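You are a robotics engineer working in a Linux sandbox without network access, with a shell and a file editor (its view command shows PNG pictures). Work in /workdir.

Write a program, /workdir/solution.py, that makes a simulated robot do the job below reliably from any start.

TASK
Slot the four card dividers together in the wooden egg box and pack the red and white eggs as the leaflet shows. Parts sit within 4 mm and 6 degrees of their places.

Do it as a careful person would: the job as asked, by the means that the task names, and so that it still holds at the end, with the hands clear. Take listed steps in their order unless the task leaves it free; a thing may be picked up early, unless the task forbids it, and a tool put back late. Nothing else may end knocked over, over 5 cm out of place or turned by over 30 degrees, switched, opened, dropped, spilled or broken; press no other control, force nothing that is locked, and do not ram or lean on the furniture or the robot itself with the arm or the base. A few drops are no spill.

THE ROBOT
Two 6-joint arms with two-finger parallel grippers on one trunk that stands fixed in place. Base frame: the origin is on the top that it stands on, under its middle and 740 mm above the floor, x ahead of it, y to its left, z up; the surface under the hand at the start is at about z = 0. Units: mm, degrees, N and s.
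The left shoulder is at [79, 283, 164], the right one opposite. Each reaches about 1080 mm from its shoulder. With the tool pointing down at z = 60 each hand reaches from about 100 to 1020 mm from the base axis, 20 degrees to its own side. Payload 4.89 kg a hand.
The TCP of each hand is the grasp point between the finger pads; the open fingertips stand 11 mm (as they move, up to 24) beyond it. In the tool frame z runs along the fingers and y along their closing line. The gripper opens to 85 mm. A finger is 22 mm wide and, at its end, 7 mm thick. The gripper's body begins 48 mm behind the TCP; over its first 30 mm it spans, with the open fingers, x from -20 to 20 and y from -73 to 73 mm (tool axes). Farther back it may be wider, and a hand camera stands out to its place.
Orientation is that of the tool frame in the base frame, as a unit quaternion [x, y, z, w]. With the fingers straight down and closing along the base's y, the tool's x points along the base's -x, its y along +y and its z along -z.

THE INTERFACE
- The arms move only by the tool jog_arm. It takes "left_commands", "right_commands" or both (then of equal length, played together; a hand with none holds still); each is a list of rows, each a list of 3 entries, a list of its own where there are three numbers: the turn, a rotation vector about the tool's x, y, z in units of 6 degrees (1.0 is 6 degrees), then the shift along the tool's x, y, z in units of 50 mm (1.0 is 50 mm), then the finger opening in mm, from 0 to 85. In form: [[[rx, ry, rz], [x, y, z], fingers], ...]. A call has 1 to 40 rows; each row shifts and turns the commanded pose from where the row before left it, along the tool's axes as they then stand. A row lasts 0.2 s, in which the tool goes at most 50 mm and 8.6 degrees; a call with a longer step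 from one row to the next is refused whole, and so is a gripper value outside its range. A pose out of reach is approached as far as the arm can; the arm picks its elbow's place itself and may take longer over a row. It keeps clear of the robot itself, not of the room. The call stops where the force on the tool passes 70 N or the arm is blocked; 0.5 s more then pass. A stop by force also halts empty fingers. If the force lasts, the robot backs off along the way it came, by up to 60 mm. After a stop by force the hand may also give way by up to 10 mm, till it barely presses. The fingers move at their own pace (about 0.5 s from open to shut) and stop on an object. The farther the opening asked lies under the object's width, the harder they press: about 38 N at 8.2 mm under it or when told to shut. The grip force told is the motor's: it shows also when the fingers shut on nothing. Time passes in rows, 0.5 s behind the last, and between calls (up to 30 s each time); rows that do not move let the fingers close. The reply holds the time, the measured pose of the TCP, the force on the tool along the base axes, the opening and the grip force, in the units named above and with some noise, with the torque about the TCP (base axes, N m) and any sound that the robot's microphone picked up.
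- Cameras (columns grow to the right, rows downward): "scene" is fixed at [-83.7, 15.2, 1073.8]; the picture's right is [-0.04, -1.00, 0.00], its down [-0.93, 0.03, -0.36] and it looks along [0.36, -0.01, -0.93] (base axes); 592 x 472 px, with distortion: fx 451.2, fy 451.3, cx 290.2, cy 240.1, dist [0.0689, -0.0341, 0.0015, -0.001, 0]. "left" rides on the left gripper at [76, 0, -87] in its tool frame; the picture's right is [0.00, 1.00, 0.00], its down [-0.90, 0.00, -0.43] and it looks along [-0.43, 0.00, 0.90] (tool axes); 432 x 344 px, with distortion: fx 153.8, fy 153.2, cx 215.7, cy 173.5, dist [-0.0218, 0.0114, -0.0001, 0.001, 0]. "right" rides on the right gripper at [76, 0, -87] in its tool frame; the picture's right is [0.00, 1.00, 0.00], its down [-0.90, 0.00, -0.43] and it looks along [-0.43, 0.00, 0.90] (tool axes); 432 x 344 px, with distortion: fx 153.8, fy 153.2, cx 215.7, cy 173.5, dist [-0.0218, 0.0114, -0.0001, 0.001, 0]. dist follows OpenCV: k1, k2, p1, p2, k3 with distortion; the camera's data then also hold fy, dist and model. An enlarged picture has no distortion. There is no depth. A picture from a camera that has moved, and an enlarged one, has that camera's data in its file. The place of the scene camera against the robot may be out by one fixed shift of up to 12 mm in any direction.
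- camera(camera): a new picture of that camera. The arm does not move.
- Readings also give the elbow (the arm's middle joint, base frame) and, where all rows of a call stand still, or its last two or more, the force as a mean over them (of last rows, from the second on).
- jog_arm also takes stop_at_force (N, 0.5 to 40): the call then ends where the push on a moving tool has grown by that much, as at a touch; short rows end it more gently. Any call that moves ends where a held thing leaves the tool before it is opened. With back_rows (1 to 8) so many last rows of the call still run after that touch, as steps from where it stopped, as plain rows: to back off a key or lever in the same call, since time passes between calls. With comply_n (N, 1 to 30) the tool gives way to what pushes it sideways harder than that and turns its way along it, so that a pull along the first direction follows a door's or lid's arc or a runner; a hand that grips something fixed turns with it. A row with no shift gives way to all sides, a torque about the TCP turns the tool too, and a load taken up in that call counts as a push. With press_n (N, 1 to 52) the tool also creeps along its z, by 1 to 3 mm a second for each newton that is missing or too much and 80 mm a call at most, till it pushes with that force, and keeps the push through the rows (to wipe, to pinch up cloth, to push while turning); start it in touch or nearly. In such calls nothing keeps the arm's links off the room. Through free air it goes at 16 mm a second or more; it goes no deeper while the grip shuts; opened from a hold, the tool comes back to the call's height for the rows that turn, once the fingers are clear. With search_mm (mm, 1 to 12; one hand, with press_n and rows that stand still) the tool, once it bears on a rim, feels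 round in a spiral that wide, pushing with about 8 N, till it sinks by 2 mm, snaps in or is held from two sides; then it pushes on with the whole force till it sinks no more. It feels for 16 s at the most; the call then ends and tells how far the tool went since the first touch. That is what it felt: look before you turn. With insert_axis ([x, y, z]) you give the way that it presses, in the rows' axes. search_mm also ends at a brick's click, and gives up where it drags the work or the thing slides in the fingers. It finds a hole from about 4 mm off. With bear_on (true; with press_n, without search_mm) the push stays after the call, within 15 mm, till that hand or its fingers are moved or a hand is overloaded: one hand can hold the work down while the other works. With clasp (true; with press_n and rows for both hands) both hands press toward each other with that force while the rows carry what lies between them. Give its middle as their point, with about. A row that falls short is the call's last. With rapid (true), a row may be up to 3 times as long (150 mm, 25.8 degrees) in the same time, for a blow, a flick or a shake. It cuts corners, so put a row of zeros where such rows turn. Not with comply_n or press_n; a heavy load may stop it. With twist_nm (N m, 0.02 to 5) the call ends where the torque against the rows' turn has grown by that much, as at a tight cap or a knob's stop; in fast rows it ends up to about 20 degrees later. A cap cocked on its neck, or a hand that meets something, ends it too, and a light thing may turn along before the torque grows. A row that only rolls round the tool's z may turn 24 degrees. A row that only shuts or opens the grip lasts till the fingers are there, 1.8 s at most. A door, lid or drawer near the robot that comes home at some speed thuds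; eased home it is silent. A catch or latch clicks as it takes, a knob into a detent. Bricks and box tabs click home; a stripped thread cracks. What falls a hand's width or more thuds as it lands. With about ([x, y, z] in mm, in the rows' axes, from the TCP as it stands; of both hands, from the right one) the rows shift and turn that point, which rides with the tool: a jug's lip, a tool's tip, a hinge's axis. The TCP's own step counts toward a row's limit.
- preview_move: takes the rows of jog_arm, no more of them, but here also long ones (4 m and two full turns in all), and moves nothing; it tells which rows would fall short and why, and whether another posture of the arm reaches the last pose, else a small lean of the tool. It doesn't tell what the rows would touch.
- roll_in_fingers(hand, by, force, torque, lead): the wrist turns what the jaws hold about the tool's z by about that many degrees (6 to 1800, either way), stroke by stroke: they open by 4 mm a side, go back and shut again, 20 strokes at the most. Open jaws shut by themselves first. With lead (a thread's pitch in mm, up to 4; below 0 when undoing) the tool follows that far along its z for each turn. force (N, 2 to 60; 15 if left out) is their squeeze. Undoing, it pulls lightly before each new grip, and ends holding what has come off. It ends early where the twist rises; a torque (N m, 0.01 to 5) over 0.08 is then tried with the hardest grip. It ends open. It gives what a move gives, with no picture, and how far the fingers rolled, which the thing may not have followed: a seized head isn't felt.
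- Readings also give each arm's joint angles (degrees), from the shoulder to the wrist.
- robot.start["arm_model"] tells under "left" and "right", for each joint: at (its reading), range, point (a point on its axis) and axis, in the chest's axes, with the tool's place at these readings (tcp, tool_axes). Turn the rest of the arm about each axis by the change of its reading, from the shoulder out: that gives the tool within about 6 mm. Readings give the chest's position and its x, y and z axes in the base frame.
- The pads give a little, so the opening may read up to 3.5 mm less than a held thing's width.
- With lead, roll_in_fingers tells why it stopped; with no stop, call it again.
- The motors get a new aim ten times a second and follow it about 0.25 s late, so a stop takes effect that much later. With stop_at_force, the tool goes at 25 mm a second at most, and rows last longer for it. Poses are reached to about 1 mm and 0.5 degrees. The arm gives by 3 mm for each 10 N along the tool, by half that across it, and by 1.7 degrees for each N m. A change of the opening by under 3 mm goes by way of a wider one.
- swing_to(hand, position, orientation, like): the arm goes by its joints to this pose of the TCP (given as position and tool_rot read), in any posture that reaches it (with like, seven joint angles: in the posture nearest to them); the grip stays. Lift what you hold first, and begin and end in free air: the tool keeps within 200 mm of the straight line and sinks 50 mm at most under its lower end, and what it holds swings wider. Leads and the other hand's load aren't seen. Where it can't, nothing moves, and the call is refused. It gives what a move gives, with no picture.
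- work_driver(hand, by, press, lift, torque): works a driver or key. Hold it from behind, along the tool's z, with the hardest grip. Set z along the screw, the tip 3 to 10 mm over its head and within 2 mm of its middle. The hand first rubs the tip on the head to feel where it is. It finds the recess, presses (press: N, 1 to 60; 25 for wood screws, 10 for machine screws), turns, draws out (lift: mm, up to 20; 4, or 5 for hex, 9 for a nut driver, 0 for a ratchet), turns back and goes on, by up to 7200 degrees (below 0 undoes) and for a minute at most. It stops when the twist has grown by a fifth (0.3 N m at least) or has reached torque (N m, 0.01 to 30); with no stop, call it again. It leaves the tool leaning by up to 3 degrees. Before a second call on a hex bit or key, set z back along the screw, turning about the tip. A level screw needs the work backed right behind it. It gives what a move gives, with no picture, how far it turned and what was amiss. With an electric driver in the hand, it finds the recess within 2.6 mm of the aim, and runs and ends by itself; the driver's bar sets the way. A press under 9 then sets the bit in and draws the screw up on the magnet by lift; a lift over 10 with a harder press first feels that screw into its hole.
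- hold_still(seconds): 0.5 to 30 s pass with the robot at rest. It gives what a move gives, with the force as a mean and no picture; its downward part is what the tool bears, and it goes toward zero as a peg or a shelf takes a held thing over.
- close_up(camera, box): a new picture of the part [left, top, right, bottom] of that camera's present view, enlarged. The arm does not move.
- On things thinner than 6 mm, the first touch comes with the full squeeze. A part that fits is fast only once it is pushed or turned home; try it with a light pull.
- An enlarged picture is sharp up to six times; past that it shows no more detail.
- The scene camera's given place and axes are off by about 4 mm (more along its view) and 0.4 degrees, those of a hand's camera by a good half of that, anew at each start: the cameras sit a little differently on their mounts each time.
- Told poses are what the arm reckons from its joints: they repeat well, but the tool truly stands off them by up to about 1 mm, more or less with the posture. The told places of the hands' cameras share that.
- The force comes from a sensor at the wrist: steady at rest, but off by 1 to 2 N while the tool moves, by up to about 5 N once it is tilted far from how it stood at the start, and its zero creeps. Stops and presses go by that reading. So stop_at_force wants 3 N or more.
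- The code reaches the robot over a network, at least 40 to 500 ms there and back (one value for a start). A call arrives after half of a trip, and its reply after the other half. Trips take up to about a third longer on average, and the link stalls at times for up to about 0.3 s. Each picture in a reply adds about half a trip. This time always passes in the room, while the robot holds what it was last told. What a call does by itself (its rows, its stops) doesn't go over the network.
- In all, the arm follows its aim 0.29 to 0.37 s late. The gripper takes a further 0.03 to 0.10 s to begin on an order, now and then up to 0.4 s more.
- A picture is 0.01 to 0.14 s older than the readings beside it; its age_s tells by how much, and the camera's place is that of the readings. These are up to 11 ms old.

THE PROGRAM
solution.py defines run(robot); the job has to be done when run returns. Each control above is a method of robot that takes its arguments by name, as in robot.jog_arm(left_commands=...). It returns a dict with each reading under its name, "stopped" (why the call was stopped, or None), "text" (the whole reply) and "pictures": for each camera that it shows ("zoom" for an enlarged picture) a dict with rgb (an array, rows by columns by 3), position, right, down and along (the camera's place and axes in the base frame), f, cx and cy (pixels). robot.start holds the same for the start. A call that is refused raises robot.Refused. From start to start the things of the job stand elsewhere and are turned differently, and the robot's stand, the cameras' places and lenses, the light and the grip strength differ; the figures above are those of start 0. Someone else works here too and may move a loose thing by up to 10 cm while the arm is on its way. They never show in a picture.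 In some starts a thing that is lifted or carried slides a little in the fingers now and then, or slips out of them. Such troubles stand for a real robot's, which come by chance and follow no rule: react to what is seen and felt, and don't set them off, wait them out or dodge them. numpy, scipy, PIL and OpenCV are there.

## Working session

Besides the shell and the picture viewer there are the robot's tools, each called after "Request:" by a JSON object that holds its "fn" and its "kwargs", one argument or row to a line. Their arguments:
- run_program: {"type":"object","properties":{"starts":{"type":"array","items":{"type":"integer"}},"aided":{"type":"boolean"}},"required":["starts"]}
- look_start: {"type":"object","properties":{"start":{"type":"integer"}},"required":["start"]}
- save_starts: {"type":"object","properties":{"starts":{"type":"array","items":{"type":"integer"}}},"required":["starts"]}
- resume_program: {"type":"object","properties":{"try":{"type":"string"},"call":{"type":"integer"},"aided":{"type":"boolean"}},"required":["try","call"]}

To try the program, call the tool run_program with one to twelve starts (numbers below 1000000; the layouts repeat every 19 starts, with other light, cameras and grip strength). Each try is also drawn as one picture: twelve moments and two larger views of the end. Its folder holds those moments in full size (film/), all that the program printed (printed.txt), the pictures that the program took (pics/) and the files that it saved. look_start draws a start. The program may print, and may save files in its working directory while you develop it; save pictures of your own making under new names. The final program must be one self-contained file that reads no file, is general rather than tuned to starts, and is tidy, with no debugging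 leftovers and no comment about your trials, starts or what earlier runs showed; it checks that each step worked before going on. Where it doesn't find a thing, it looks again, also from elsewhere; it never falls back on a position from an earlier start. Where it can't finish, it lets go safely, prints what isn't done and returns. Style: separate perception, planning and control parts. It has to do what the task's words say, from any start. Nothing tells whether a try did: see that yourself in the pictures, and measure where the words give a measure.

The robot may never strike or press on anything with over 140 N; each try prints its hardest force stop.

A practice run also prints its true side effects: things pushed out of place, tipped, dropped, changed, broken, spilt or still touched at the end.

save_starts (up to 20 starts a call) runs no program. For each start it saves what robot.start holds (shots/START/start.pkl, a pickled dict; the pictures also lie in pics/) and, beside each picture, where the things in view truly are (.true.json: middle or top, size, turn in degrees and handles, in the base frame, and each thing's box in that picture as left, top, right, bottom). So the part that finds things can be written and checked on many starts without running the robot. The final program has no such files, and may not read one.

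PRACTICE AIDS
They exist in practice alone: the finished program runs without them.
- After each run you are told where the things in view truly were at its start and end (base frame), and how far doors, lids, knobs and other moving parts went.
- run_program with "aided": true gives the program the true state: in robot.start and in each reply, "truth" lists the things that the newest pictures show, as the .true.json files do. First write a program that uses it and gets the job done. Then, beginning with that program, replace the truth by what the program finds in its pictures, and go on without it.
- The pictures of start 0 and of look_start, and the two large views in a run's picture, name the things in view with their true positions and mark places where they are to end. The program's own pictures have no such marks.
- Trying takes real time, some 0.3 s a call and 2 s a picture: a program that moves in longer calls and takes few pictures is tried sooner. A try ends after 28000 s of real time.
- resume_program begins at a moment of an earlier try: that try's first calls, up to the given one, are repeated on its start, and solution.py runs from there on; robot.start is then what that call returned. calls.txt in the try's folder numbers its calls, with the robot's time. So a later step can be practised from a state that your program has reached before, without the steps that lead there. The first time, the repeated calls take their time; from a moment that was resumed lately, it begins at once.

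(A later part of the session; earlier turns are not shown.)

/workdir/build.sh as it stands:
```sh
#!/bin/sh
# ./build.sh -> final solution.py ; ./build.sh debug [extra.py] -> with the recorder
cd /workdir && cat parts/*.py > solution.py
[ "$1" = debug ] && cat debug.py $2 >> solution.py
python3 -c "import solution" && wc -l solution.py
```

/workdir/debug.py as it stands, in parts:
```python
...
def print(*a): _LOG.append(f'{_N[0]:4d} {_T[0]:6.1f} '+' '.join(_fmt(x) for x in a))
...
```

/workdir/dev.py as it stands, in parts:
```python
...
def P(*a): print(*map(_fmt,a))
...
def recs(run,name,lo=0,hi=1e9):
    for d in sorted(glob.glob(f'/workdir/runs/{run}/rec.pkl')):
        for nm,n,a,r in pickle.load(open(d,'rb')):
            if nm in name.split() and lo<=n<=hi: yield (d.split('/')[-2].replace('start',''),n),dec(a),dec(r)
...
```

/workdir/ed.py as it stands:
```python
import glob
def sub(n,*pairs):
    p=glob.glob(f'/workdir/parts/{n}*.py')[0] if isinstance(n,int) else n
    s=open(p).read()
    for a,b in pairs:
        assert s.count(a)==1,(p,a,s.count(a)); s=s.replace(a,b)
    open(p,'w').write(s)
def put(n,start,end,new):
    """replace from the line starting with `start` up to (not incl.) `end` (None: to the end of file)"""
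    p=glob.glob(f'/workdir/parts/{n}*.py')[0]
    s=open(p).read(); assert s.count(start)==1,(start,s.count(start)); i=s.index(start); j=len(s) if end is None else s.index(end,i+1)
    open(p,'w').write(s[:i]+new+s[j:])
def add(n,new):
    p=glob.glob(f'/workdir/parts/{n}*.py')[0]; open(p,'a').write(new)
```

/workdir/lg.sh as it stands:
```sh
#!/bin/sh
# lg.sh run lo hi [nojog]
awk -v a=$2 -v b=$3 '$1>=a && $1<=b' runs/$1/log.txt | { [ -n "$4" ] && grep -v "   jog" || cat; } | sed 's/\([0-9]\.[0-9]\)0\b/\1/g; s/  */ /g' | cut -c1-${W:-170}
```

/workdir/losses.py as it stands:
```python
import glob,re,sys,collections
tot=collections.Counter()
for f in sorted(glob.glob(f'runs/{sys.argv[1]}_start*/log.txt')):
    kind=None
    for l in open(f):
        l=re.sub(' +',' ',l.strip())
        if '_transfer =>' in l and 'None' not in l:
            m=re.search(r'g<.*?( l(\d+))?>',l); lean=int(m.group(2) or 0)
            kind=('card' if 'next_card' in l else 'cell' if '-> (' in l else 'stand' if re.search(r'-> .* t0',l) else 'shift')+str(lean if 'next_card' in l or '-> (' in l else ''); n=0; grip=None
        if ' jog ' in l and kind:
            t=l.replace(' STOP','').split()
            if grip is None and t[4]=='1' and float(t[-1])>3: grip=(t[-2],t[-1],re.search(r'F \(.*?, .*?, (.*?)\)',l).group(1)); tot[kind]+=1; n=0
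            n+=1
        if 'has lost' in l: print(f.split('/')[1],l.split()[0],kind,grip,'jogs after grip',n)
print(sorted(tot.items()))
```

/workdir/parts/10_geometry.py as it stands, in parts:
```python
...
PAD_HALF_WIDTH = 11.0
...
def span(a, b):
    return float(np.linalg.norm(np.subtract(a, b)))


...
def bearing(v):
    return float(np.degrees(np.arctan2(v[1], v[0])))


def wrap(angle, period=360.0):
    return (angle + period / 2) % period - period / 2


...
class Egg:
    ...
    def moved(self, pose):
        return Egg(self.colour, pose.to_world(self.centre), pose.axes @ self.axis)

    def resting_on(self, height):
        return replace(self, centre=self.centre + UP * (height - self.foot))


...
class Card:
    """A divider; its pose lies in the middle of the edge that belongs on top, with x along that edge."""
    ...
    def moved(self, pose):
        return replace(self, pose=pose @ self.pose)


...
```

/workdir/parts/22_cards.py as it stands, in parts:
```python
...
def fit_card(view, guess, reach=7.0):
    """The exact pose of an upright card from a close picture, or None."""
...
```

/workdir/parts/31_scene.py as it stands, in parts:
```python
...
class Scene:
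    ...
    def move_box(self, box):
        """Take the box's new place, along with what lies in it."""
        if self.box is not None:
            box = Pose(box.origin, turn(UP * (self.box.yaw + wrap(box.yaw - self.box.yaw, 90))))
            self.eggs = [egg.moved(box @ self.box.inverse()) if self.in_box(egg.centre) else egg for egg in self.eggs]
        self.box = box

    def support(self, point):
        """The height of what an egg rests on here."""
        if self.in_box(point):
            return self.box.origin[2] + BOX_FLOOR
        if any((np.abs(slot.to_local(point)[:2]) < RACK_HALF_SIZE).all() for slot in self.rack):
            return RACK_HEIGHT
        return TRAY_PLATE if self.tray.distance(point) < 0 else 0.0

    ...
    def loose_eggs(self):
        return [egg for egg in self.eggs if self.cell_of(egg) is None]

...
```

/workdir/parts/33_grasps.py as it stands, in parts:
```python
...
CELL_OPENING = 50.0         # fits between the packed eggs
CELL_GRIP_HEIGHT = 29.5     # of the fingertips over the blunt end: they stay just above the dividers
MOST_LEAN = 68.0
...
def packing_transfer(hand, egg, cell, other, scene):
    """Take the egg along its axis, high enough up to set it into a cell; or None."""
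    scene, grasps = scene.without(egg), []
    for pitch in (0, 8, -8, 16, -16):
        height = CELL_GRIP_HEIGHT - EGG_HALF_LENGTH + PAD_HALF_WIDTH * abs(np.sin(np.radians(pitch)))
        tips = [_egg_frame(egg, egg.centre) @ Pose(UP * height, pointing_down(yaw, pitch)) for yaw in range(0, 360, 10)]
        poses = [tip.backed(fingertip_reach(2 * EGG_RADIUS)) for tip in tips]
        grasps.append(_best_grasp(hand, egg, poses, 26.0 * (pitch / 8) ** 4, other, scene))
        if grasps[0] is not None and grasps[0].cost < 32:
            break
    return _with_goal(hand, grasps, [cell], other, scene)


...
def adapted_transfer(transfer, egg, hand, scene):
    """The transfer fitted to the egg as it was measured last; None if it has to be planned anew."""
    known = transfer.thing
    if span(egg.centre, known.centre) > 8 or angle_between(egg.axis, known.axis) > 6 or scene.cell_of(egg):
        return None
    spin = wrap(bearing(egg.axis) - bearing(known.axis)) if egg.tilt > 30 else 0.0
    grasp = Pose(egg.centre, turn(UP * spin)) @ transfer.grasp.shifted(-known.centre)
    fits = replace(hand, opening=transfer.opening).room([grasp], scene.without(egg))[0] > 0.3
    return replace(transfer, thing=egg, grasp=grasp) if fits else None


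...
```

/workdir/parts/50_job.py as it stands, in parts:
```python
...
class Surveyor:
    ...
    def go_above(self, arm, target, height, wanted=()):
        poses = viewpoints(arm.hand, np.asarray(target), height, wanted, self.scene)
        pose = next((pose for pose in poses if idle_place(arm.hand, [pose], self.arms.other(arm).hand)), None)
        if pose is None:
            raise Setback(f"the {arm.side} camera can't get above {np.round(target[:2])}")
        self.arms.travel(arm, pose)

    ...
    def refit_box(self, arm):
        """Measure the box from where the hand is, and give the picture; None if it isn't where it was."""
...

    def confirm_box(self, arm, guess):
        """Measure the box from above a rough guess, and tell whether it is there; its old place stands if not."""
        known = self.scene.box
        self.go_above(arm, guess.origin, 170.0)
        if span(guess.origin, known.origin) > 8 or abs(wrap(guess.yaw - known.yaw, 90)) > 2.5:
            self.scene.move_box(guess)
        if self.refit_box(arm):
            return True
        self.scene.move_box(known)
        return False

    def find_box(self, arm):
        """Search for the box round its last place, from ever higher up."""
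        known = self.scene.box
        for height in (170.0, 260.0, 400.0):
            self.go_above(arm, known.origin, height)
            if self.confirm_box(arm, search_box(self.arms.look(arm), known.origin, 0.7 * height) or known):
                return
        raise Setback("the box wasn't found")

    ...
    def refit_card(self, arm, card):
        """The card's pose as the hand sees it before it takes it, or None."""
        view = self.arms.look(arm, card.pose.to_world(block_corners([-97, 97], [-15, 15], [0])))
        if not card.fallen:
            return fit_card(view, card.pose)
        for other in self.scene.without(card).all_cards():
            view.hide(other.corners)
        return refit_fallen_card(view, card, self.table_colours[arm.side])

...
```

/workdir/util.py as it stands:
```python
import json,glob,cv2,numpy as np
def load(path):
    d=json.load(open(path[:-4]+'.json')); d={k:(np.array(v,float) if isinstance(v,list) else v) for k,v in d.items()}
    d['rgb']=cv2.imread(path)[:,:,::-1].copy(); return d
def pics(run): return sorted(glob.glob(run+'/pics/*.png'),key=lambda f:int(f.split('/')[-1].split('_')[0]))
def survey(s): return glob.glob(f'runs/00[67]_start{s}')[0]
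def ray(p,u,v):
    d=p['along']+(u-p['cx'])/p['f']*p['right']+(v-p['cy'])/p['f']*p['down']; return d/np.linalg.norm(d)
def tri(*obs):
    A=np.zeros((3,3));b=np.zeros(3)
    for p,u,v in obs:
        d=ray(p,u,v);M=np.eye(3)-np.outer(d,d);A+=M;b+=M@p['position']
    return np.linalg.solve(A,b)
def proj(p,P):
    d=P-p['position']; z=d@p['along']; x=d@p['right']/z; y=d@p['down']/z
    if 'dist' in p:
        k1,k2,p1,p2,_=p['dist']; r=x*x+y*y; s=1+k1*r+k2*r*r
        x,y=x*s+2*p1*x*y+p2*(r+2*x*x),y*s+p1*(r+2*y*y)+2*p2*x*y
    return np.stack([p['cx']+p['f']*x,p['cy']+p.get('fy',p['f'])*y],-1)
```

Request:
{"fn": "run_program", "kwargs": {
  "starts": [48,40,60,65,58]
}}

```text
start 48: the program ran to its end; ended at 971 s after 539 calls; force stops 0; side effects: none; picture: runs/020_start48/film.png
truly, at the start (base frame, mm): 
truly, at the end (base frame, mm): wooden egg box middle [209.0, -5.0, 21.0], turned 58.0 degrees; card divider middle [186.0, 9.0, 28.0], turned -122.0 degrees; card divider middle [223.0, 17.0, 28.0], turned -32.0 degrees; card divider middle [231.0, -19.0, 28.0], turned -122.0 degrees; card divider middle [194.0, -27.0, 28.0], turned 148.0 degrees; red salted egg middle [280.0, 11.0, 43.0], turned -165.0 degrees; red salted egg middle [226.0, -76.0, 43.0], turned -11.0 degrees; red salted egg middle [208.0, -5.0, 43.0], turned -45.0 degrees; red salted egg middle [194.0, 66.0, 43.0], turned 175.0 degrees; red salted egg middle [138.0, -22.0, 43.0], turned -143.0 degrees; white boiled egg middle [182.0, -51.0, 43.0], turned -178.0 degrees; white boiled egg middle [253.0, -32.0, 43.0], turned 7.0 degrees; white boiled egg middle [237.0, 39.0, 43.0], turned -63.0 degrees; white boiled egg middle [165.0, 20.0, 43.0], turned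 -141.0 degrees; yellow t-shirt middle [293.0, -537.0, 32.0], its own corners (two of the hem, then the upper outer ends) [[298.0, -616.0, 1.0], [289.0, -544.0, 1.0], [391.0, -487.0, 1.0], [216.0, -592.0, 1.0]], the middle of its top edge [315.0, -453.0, 5.0], 21% lying open
 109  175.1 Looking again: the place in the box can't be reached.
 109  175.1 Looking again: the place in the box can't be reached.
 109  175.1 Looking again: the place in the box can't be reached.
 176  289.7 Looking again: a card isn't where it was.
 313  534.0 !! (stopped in row 8 (right hand): the held thing left the tool; the commanded pose is now the measured one)
 314  535.5 Looking again: the right hand has lost what it held.
 434  777.3 Looking again: the right hand has lost what it held.
 539  970.4 The dividers are slotted and the eggs packed. cpu 78 wall 1639

start 40: the program ran to its end; ended at 719 s after 502 calls; force stops 0; side effects: none; picture: runs/020_start40/film.png
truly, at the start (base frame, mm): 
truly, at the end (base frame, mm): 
 135  165.6 Looking again: a card isn't where it was.
 239  315.4 Looking again: an egg isn't where it was.
 355  494.3 !! (stopped in row 5 (right hand): the held thing left the tool; the commanded pose is now the measured one)
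 356  495.2 Looking again: the right hand has lost what it held.
 397  556.0 !! (stopped in row 5 (right hand): the held thing left the tool; the commanded pose is now the measured one)
 399  558.8 Looking again: the right hand has lost what it held.
 502  718.6 The dividers are slotted and the eggs packed. cpu 60 wall 1158

start 60: the program ran to its end; ended at 984 s after 683 calls; force stops 0; side effects: none; picture: runs/020_start60/film.png
truly, at the start (base frame, mm): 
truly, at the end (base frame, mm): 
 191  257.4 Looking again: the card doesn't enter its grooves.
 236  329.6 Looking again: the card doesn't enter its grooves.
 292  420.1 Looking again: the card doesn't enter its grooves.
 364  508.4 Looking again: a card isn't where it was.
 580  817.5 Looking again: an egg isn't where it was.
 683  983.6 The dividers are slotted and the eggs packed. cpu 72 wall 1830

start 65: the program ran to its end; ended at 868 s after 547 calls; force stops 0; side effects: none; picture: runs/020_start65/film.png
truly, at the start (base frame, mm): 
truly, at the end (base frame, mm): wooden egg box middle [286.0, 122.0, 21.0], turned 174.0 degrees; card divider middle [283.0, 96.0, 28.0], turned 174.0 degrees; card divider middle [312.0, 119.0, 28.0], turned -96.0 degrees; card divider middle [289.0, 148.0, 28.0], turned 174.0 degrees; card divider middle [260.0, 125.0, 28.0], turned -96.0 degrees; red salted egg middle [240.0, 178.0, 43.0], turned -136.0 degrees; red salted egg middle [341.0, 167.0, 43.0], turned 136.0 degrees; red salted egg middle [229.0, 77.0, 43.0], turned 167.0 degrees; red salted egg middle [332.0, 66.0, 43.0], turned -120.0 degrees; red salted egg middle [287.0, 122.0, 43.0], turned -94.0 degrees; white boiled egg middle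 [234.0, 127.0, 43.0], turned -101.0 degrees; white boiled egg middle [337.0, 116.0, 43.0], turned 47.0 degrees; white boiled egg middle [280.0, 70.0, 43.0], turned 2.0 degrees; white boiled egg middle [293.0, 173.0, 43.0], turned 23.0 degrees; yellow t-shirt middle [343.0, -437.0, 32.0], its own corners (two of the hem, then the upper outer ends) [[347.0, -516.0, 1.0], [339.0, -444.0, 1.0], [441.0, -388.0, 1.0], [266.0, -492.0, 1.0]], the middle of its top edge [365.0, -353.0, 5.0], 21% lying open
 125  194.7 Looking again: a card isn't where it was.
 238  387.0 Looking again: the place in the box can't be reached.
 238  387.0 Looking again: the place in the box can't be reached.
 547  868.3 The dividers are slotted and the eggs packed. cpu 71 wall 1508

start 58: the program ran to its end; ended at 977 s after 560 calls; force stops 0; side effects: none; picture: runs/020_start58/film.png
truly, at the start (base frame, mm): wooden egg box middle [252.0, 40.0, 21.0], turned -90.0 degrees; card divider middle [187.0, 287.0, 22.0], turned -75.0 degrees; card divider middle [227.0, 298.0, 22.0], turned -75.0 degrees; card divider middle [268.0, 308.0, 22.0], turned -75.0 degrees; card divider middle [309.0, 319.0, 22.0], turned -75.0 degrees; red salted egg middle [422.0, 24.0, 29.0], turned -2.0 degrees; red salted egg middle [106.0, -142.0, 29.0], turned -134.0 degrees; red salted egg middle [44.0, -258.0, 23.0], turned -9.0 degrees; red salted egg middle [413.0, -132.0, 29.0], turned -127.0 degrees; red salted egg middle [449.0, -243.0, 29.0], turned 93.0 degrees; white boiled egg middle [103.0, -214.0, 29.0], turned 8.0 degrees; white boiled egg middle [118.0, 11.0, 29.0], turned -30.0 degrees; white boiled egg middle [431.0, -204.0, 21.0], turned -89.0 degrees; white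 boiled egg middle [338.0, -84.0, 29.0], turned -93.0 degrees; egg leaflet middle [567.0, 67.0, 133.0], turned -89.0 degrees; yellow t-shirt middle [293.0, -487.0, 32.0], its own corners (two of the hem, then the upper outer ends) [[298.0, -566.0, 1.0], [289.0, -494.0, 1.0], [391.0, -437.0, 1.0], [216.0, -542.0, 1.0]], the middle of its top edge [315.0, -403.0, 5.0], 21% lying open
truly, at the end (base frame, mm): wooden egg box middle [252.0, 40.0, 21.0], turned -90.0 degrees; card divider middle [226.0, 40.0, 28.0], turned -90.0 degrees; card divider middle [252.0, 66.0, 28.0], turned -180.0 degrees; card divider middle [278.0, 40.0, 28.0], turned -90.0 degrees; card divider middle [252.0, 14.0, 28.0], turned -180.0 degrees; red salted egg middle [201.0, 92.0, 43.0], turned 64.0 degrees; red salted egg middle [303.0, 91.0, 43.0], turned 114.0 degrees; red salted egg middle [303.0, -11.0, 43.0], turned 137.0 degrees; red salted egg middle [200.0, -13.0, 43.0], turned -81.0 degrees; red salted egg middle [251.0, 38.0, 43.0], turned 176.0 degrees; white boiled egg middle [198.0, 39.0, 43.0], turned 59.0 degrees; white boiled egg middle [304.0, 41.0, 43.0], turned -67.0 degrees; white boiled egg middle [252.0, -12.0, 43.0], turned -19.0 degrees; white boiled egg middle [253.0, 92.0, 43.0], turned 9.0 degrees; yellow t-shirt middle [293.0, -487.0, 32.0], its own corners (two of the hem, then the upper outer ends) [[298.0, -566.0, 1.0], [289.0, -494.0, 1.0], [391.0, -437.0, 1.0], [216.0, -542.0, 1.0]], the middle of its top edge [315.0, -403.0, 5.0], 21% lying open
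 189  305.5 Looking again: a card isn't where it was.
 312  517.7 Looking again: no egg is there that can be taken.
 458  770.8 !! (heard: thud, stopped in row 8 (right hand): the held thing left the tool; the commanded pose is now the measured one)
 459  772.2 Looking again: the right hand has lost what it held.
 560  976.7 The dividers are slotted and the eggs packed. cpu 78 wall 1668
```

```bash
cd /workdir && python3 losses.py 020; W=130 ./lg.sh 020_start60 110 300 n | grep -E "jolt|_box|Looking" | head -14; W=170 ./lg.sh 020_start58 270 345 n | grep -E "jolt|next_egg|Looking"; W=150 ./lg.sh 020_start58 452 459 | grep -E "jog"| cut -c1-70
```

```text
020_start40 356 cell8 ('41.20', '16.10', '0.20') jogs after grip 4
020_start40 399 cell8 ('40.40', '15.80', '2.60') jogs after grip 5
020_start48 314 cell8 ('41.60', '19.70', '4.20') jogs after grip 5
020_start48 434 cell0 ('40.70', '15.50', '1.10') jogs after grip 4
020_start58 459 cell8 ('42.00', '22.40', '3.50') jogs after grip 5
[('card0', 16), ('card10', 3), ('card20', 3), ('cell0', 45), ('cell42', 1), ('cell8', 9), ('shift', 3), ('stand', 9)]
 112 139.2 fit_box => None
 115 142.0 search_box => <[302.1 183.4 0. ] y-11.0>
 118 145.3 fit_box => None
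 121 148.8 search_box => <[338.8 11.5 0. ] y-5.0>
 124 151.7 fit_box => <[338.5 11.3 -0.1] y-3.3>
 127 154.5 fit_box => <[338.6 11.6 0.2] y-3.3>
 136 168.6 fit_box => <[338.9 11.2 0.2] y-3.4>
 136 168.6 jolt rack
 147 186.1 fit_box => <[339. 11.6 0.2] y-3.3>
 191 257.4 Looking again: the card doesn't enter its grooves.
 192 257.4 fit_box => <[338.9 11.7 0.1] y-3.3>
 236 329.6 Looking again: the card doesn't enter its grooves.
 237 329.6 fit_box => <[338.7 11.7 0.1] y-3.3>
 292 420.1 Looking again: the card doesn't enter its grooves.
 285 469.3 next_egg_transfer => right R[ 449.5 -243.3 29.1] t0 g<[ 449.5 -243.3 51.5] y142.2> o62 -> (0, 0) c17
 294 488.8 jolt <[251.5 40.9 -0.1] y-90.0> <[172.4 85.1 -0.1] y-80.3>
 312 517.7 next_egg_transfer => None [2.8s]
 312 517.7 Looking again: no egg is there that can be taken.
 452 759.8 jog r 2 (101.4, -205.0, 99.6) F (-0.2, 0.3, -0.1) M (-0.06,
 453 763.0 jog r 11 6.0 (102.2, -210.9, 54.7) F (0.3, 0.1, -0.8) M (-0
 454 764.5 jog r 1 (102.3, -210.8, 54.9) F (-0.8, -0.6, 3.5) M (-0.07,
 455 765.7 jog r 1 (102.3, -210.7, 54.9) F (-0.8, -0.4, 3.1) M (-0.08,
 456 767.8 jog r 5 (102.1, -211.0, 69.9) F (0.2, 0.3, -0.6) M (-0.04, 
 458 770.8 jog r 15 (134.7, -154.8, 162.6) F (-0.2, 0.6, 0.1) M (-0.09
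 459 772.2 jog r 1 (134.9, -154.9, 162.8) F (-0.4, 1.3, 0.2) M (-0.17,
```

```bash
cd /workdir && W=150 ./lg.sh 020_start60 136 156 | cut -c1-140 | sed 's/ M (.*)//'; W=130 ./lg.sh 020_start58 300 350 n | grep -E "measure_egg R|next_egg" | cut -c1-130;  W=150 ./lg.sh 020_start40 345 356 | cut -c1-140 | sed 's/ M (.*)//'; W=150 ./lg.sh 020_start40 392 399 | cut -c1-140 | sed 's/ M (.*)//'
```

```text
 136 168.6 fit_box => <[338.9 11.2 0.2] y-3.4>
 136 168.6 card_rise => [ 0.5 -0.9]
 136 168.6 jolt rack
 136 168.6 # take_card
 136 168.6 next_card_transfer => left card<[362.6 191. 36. ] y103.1>D g<[362.6 191. 46.5] y-76.9> o20 -> <[-26. 0. 42.] y90.0> c13
 138 173.6 jog l 17 (362.3, 190.8, 101.6) F (0.3, -0.4, 0.0) 20.0 0.0 
 139 173.6 fit_card <[362.6 191. 36. ] y103.1> => <[362.5 181.8 36. ] y93.3>
 140 175.6 jog l 5 (362.3, 182.3, 91.8) F (0.0, 1.0, 0.6) 20.0 0.0 
 141 178.5 jog l 11 6.0 (362.3, 182.4, 47.2) F (0.4, 0.7, 0.3) 20.0 0.1 
 142 179.9 jog l 1 (362.0, 182.3, 46.6) F (0.3, 1.0, 1.0) 2.7 30.3 
 143 180.8 jog l 1 (362.0, 182.3, 46.6) F (0.2, 0.7, 1.2) 2.7 30.7 
 144 182.6 jog l 5 (362.8, 182.2, 62.2) F (-0.1, 0.5, 0.4) 2.7 30.5 
 144 182.6 # slot_card left
 146 186.1 jog l 12 (312.0, 13.5, 103.4) F (0.8, 0.4, 0.1) 2.7 30.4 
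 147 186.1 fit_box => <[339. 11.6 0.2] y-3.3>
 148 186.1 held_card card<[ 0.5 -0.5 10.6] y-179.8>D => card<[-3.4 0. 10.6] y180.0>D
 149 187.8 jog l 2 (312.5, 9.9, 98.6) F (0.2, 1.4, 0.7) 2.7 30.3 
 150 191.0 jog l 12 5.0 (312.6, 9.7, 80.2) F (0.4, 0.8, 0.1) 2.7 30.8 STOP
 151 192.9 jog l 6 (312.6, 9.5, 102.7) F (0.3, 0.2, 0.0) 2.7 30.4 
 152 192.9 held_card card<[-3.4 0. 10.6] y180.0>D => card<[-4. 0. 10.6] y180.0>D
 153 194.3 jog l 2 (312.9, 10.3, 98.4) F (0.2, 0.6, 0.5) 2.7 30.6 
 154 197.1 jog l 12 5.0 (313.0, 10.6, 80.1) F (0.4, -0.2, 1.8) 2.7 30.5 STOP
 155 199.1 jog l 6 (312.7, 10.6, 102.8) F (0.2, 0.5, -0.4) 2.7 31.7 
 156 199.1 held_card card<[-4. 0. 10.6] y180.0>D => card<[-3.3 -0. 10.6] y180.0>D
 312 517.7 measure_egg R[252.2 40.9 37.4] t2 b-165 14.07 => R[250.3 39.1 44.7] t0
 312 517.7 next_egg_transfer => None [2.8s]
 316 525.5 measure_egg R[ 412. -132. 26.] t0 0.0 => R[ 413.4 -130.2 28.7] t0
 326 536.6 measure_egg R[200.2 92.9 44. ] t0 13.69 => R[200.2 93.1 44.2] t0
 327 536.6 measure_egg R[302.3 92.5 44.2] t0 13.69 => R[302.1 92.7 44. ] t0
 328 536.6 measure_egg R[249.7 39.5 44.3] t0 13.69 => R[250.1 39.6 44. ] t0
 342 553.4 measure_egg R[ 58. -252. 26.] t0 0.0 => R[ 44.5 -257.5 23.3] t62 b30
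 345 478.2 jog r 1 (347.8, 140.8, 67.7) F (0.0, -0.3, 0.0) 49.9 0.0 
 346 480.4 jog r 7 (347.6, 140.7, 122.5) F (-0.2, -0.6, -0.4) 49.9 0.1 
 347 480.4 measure_egg W[346.3 143. 37.9] t4 b-79 14.23 => W[347.5 140.9 44.9] t0
 347 480.4 # take_egg
 347 480.4 next_egg_transfer => right W[ 217.5 -284.8 29.8] t0 g<[ 220.2 -286.3 53.5] y-28.1 l8> o62 -> (0, -1) c56
 349 485.1 jog r 14 (226.3, -289.6, 109.0) F (0.1, -0.1, -0.4) 62.8 0.0 
 350 485.1 measure_egg W[ 217.5 -284.8 29.8] t0 0.0 => W[ 215.6 -286.1 30.7] t0
 351 487.0 jog r 2 (223.4, -290.5, 99.9) F (0.1, -0.3, 0.2) 62.8 0.0 
 352 489.9 jog r 11 6.0 (217.6, -287.8, 55.4) F (0.4, -0.2, -0.1) 62.8 0.0 
 353 491.7 jog r 1 (217.7, -287.9, 55.8) F (0.4, -0.2, 0.2) 41.2 16.1 
 354 492.7 jog r 1 (217.8, -287.9, 55.8) F (0.2, -0.5, 0.2) 41.2 15.7 
 355 494.3 jog r 5 (217.8, -287.8, 68.7) F (0.1, -0.1, -0.1) 34.8 0.0 STOP
 355 494.3 !! (stopped in row 5 (right hand): the held thing left the tool; the commanded pose is now the measured one)
 356 495.2 jog r 1 (217.8, -287.8, 68.6) F (0.2, -0.2, 0.1) 42.8 0.1 
 356 495.2 Looking again: the right hand has lost what it held.
 356 495.2 # survey
 392 546.9 measure_egg W[ 147. -241.7 30. ] t0 0.0 => W[ 144.6 -241.9 30.4] t0
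 393 548.7 jog r 2 (145.6, -232.5, 100.1) F (-0.4, -0.3, -0.9) 62.8 0.0 
 394 551.7 jog r 11 6.0 (144.3, -238.3, 55.7) F (0.2, -0.2, -0.7) 62.8 0.1 
 395 553.5 jog r 1 (144.4, -238.5, 56.5) F (-0.3, -0.8, 2.6) 40.4 15.8 
 396 554.4 jog r 1 (144.4, -238.5, 56.5) F (-0.5, -0.9, 2.6) 40.4 15.5 
 397 556.0 jog r 5 (144.3, -238.3, 67.3) F (0.3, 0.2, -0.5) 36.8 0.3 STOP
 397 556.0 !! (stopped in row 5 (right hand): the held thing left the tool; the commanded pose is now the measured one)
 398 557.6 jog r 1 (144.3, -238.3, 67.0) F (0.1, -0.4, -0.7) 34.4 0.0 
 399 558.8 jog r 1 (144.3, -238.3, 67.0) F (0.2, -0.6, -0.6) 42.4 0.1 
 399 558.8 Looking again: the right hand has lost what it held.
 399 558.8 # survey
```

```bash
cd /workdir && sed -n '/^def fit_egg/,$p' parts/23_eggs.py | head -120
```

```text
def fit_egg(outlines, guess, axis_play, support=None, place_play=30.0):
    """The egg that fits the outlines, and the cost of that fit.

    The last outline fixes the place; the earlier ones may shift a little and mainly tell the axis.
    The plays say how far axis and place are expected to differ from the guess.
    """
    first = unit(np.cross(guess.axis, [0.6, 0.8, 0.1]))
    sideways = np.array([first, np.cross(guess.axis, first)])

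    def egg_of(values):
        return Egg(guess.colour, guess.centre + values[:3], unit(guess.axis + np.radians(values[3:5]) @ sideways))

    def residuals(values):
        egg = egg_of(values)
        slips = np.append(values[5:], np.zeros(3)).reshape(-1, 3)
        misfits = np.concatenate([outline.misfit(egg.centre + slip, egg.axis) / outline.noise
                                  for outline, slip in zip(outlines, slips)])
        robust = 0.5 * misfits / np.sqrt(1 + (misfits / 2.5) ** 2)
        resting = [] if support is None else [(egg.foot - support) / 0.8]
        return np.concatenate([robust, values[:3] / place_play, values[3:5] / axis_play, values[5:] / 1.2, resting])

    fit = least_squares(residuals, np.zeros(2 + 3 * len(outlines)), max_nfev=25)
    return egg_of(fit.x), 2 * fit.cost


def agreement(outline, egg):
    """The share of the outline in sight that lies where this egg would have it."""
    on_egg = np.abs(outline.misfit(egg.centre, egg.axis)) < 3 * outline.noise
    return on_egg.mean() * outline.share if on_egg.sum() >= 16 else 0.0


def stands_out(view, egg):
    """Whether the egg's place has more of its colour than the surroundings, unlike an empty cup of the tray."""
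    spokes = OUTLINE_SPOKES @ _across_sight(view, egg.centre)[1]
    inside, around = (_egg_colour(view.sample(egg.centre + spokes * radii[:, None, None]), egg.colour)
                      for radii in (np.arange(2, 19, 2), np.arange(30, 36, 2)))
    inside, around = inside[np.isfinite(inside)], around[np.isfinite(around)]
    return len(inside) > 0 and (len(around) == 0 or np.median(inside) - np.percentile(around, 25) > 0.22)


def measure_egg(view, guess, support, reach=12):
    """An egg near the guess, upright or not, that rests at this height or on something higher; or None."""
    earlier = guess.outlines[-2:]
    middle, radii, long_axis = rough_outline(view, guess, reach)
    outline = trace_outline(view, guess.colour, middle, radii, 2.8)
    if len(outline.rays) < 16:
        return None
    sight, _ = _across_sight(view, middle)
    tilted = [np.cos(angle) * sight + np.sin(angle) * long_axis for angle in np.radians([-125, -55, 55, 125])]
    results = []
    for (axis, play), rest in itertools.product([(UP, 0.1)] + [(axis, 200.0) for axis in tilted + [guess.axis]],
                                                (support, None)):
        egg = Egg(guess.colour, middle, axis).resting_on(support)
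        egg = replace(egg, centre=view.onto_height(middle, egg.centre[2]))
        egg, _ = fit_egg([replace(o, noise=1.0) for o in [*earlier, outline]], egg, play, rest)
        egg, cost = fit_egg([*earlier, outline], egg, play, rest)
        unlikely = 0 if play < 1 else 10 if 55 < egg.tilt < 125 else 18
        if rest is None:
            raised = 0.02 * span(view.camera.origin, middle) < egg.foot - support < HIGHEST_PERCH
            unlikely += 20 + 0.3 * cost if raised else np.inf
        results.append((cost * (1 if play < 1 else 1.25) + unlikely, egg, play, rest))

    def refined(egg, play, rest):
        outlines = (*earlier, retrace_outline(view, egg, 1.2))
        return replace(fit_egg(outlines, egg, play, rest)[0], outlines=outlines)

    eggs = [refined(*min(results, key=lambda result: result[0])[1:])]
    if earlier and guess.tilt > 5:
        eggs.append(refined(fit_egg([outline], guess, 0.1, support, 2.0)[0], 200.0, support))
    egg = max(eggs, key=lambda egg: min(agreement(egg.outlines[-1], egg), 0.9))
    return egg if agreement(egg.outlines[-1], egg) >= LEAST_AGREEMENT and stands_out(view, egg) else None


def held_egg(view, load):
    """How an egg sits in the fingers now, in the tool's frame; None if the picture doesn't tell."""
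    guess = load.moved(view.tool)
    middle, radii, _ = rough_outline(view, guess, 10)
    outline = trace_outline(view, guess.colour, middle, radii, 2.8)
    if len(outline.rays) < 16:
        return None
    egg, _ = fit_egg([replace(outline, noise=1.0)], guess, 3.0, place_play=5.0)
    outline = retrace_outline(view, egg, 1.2)
    egg, _ = fit_egg([outline], replace(egg, axis=guess.axis), 3.0, place_play=5.0)
    return egg.moved(view.tool.inverse()) if agreement(outline, egg) >= LEAST_AGREEMENT else None
```

```bash
cd /workdir && cat > t1.py <<'EOF'
from ed import *
sub(33,("CELL_GRIP_HEIGHT = 29.5     # of the fingertips over the blunt end: they stay just above the dividers",
"CELL_GRIP_HEIGHT = 27.2     # of the fingertips over the blunt end: on the belly, and about level with the dividers"),
("EGG_HALF_LENGTH + PAD_HALF_WIDTH * abs(np.sin(np.radians(pitch)))\n        tips","EGG_HALF_LENGTH + PAD_HALF_WIDTH / 2 * abs(np.sin(np.radians(pitch)))\n        tips"),
("""    spin = wrap(bearing(egg.axis)""","""    if 0 < egg.foot - scene.support(egg.centre) < 2.5:
        egg = egg.resting_on(scene.support(egg.centre))
    spin = wrap(bearing(egg.axis)"""))
EOF
python3 t1.py; sed -n '/^def adapted_transfer/,/^def next_card/p' parts/33_grasps.py; for r in 014_start20 019_start58 020_start58; do W=190 ./lg.sh $r 0 999 n | grep -E "next_egg.* \[? ?R?\[ 4[0-9]\.|next_egg.*None" | sed 's/next_egg_transfer//'; done; cat > t1.py <<'EOF'
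from dev import *
for k,(hands,scene),r in recs('020_start58','next_egg_transfer',312,400):
    P(k,scene.loose_eggs(),r)
EOF
python3 t1.py | sed 's/  */ /g'
```

```text
def adapted_transfer(transfer, egg, hand, scene):
    """The transfer fitted to the egg as it was measured last; None if it has to be planned anew."""
    known = transfer.thing
    if span(egg.centre, known.centre) > 8 or angle_between(egg.axis, known.axis) > 6 or scene.cell_of(egg):
        return None
    if 0 < egg.foot - scene.support(egg.centre) < 2.5:
        egg = egg.resting_on(scene.support(egg.centre))
    spin = wrap(bearing(egg.axis) - bearing(known.axis)) if egg.tilt > 30 else 0.0
    grasp = Pose(egg.centre, turn(UP * spin)) @ transfer.grasp.shifted(-known.centre)
    fits = replace(hand, opening=transfer.opening).room([grasp], scene.without(egg))[0] > 0.3
    return replace(transfer, thing=egg, grasp=grasp) if fits else None


def next_card_transfer(hands, scene):
 343 522.6  => left R[ 44.1 -257.7 22.7] t64 b27 g<[ 61.9 -250. 38.9] y40.6 l48> o62 -> (1, -1) c168
 372 622.9  => left R[ 44.8 -257.6 23.2] t64 b28 g<[ 62. -248.7 39.5] y27.5 l48> o62 -> (1, 1) c263 [1.3s]
 312 517.7  => None [2.8s]
 369 600.4  => right R[ 44.5 -257.5 23.3] t62 b30 g<[ 44.1 -253.3 40.3] y19.3 l19> o62 -> R[ 440. -350. 29.] t0 c371 [1.4s]
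(020_58, 312) (R[ 413.4 -130.2 28.8] t0, W[185.9 -21.8 30. ] t0, R[ 44.3 -259.1 22.7] t64 b26, W[ 102.5 -212.6 30.2] t0, W[ 431. -203.5 21.3] t115 b1, W[338. -83.7 29.9] t0) None
(020_58, 352) (R[ 413.4 -130.2 28.7] t0, W[116.9 12.7 30.2] t0, W[ 102.6 -212.5 30. ] t0, W[338.1 -83.6 29.7] t0, W[ 431.1 -203.2 21.4] t115 b1, R[ 44.5 -257.5 23.3] t62 b30) right R[ 413.4 -130.2 28.7] t0 g<[ 413.4 -130.2 51.1] y-95.2> o62 -> (1, -1) c21
(020_58, 369) (W[116.9 12.7 30.2] t0, W[ 102.6 -212.5 30. ] t0, W[338.1 -83.6 29.7] t0, W[ 431.1 -203.2 21.4] t115 b1, R[ 44.5 -257.5 23.3] t62 b30) right R[ 44.5 -257.5 23.3] t62 b30 g<[ 44.1 -253.3 40.3] y19.3 l19> o62 -> R[ 440. -350. 29.] t0 c371
(020_58, 385) (W[116.9 12.7 30.2] t0, W[ 102.6 -212.5 30. ] t0, W[338.1 -83.6 29.7] t0, W[ 431.1 -203.2 21.4] t115 b1, R[ 440.7 -348.8 29.8] t0) right R[ 440.7 -348.8 29.8] t0 g<[ 440.7 -348.8 52.2] y-65.7> o62 -> (1, 1) c23
```

```bash
cd /workdir && cat > t1.py <<'EOF'
from ed import *
put(50,"    def confirm_box(self, arm, guess):","    def find_box(self, arm):",'''    def confirm_box(self, arm, guess):
        """Measure the box from above a rough guess, and tell whether it is there; its old place stands if not."""
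        scene = self.scene
        before = scene.box, scene.eggs
        self.go_above(arm, guess.origin, 170.0)
        if span(guess.origin, scene.box.origin) > 8 or abs(wrap(guess.yaw - scene.box.yaw, 90)) > 2.5:
            scene.move_box(guess)
        if self.refit_box(arm):
            return True
        scene.box, scene.eggs = before
        return False

''')
sub(50,('''        if not card.fallen:
            return fit_card(view, card.pose)
''','''        if not card.fallen:
            pose = fit_card(view, card.pose)
            return pose if pose and np.abs(replace(card, pose=pose).corners - card.corners).max() < 4 else None
'''),
('''before it takes it, or None."""''','''before it takes it; None if it has been moved."""'''))
EOF
python3 t1.py; grep -n "CELL_GRIP_HEIGHT" parts/33_grasps.py | cut -c1-140; cat > t1.py <<'EOF'
from dev import *
d=[]
for k,(v,g),r in recs('01[89]_start*','fit_card'):
    if r is not None and v.tool.origin[2]<120: d.append(np.abs(Card(r,1).corners-Card(g,1).corners).max())
print(len(d),np.sort(d)[-5:])
EOF
python3 t1.py; ./build.sh debug
```

```text
9:CELL_GRIP_HEIGHT = 27.2     # of the fingertips over the blunt end: on the belly, and about level with the dividers
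275:        height = CELL_GRIP_HEIGHT - EGG_HALF_LENGTH + PAD_HALF_WIDTH / 2 * abs(np.sin(np.radians(pitch)))
96 [0.8 0.8 0.8 0.9 1. ]
2645 solution.py
```

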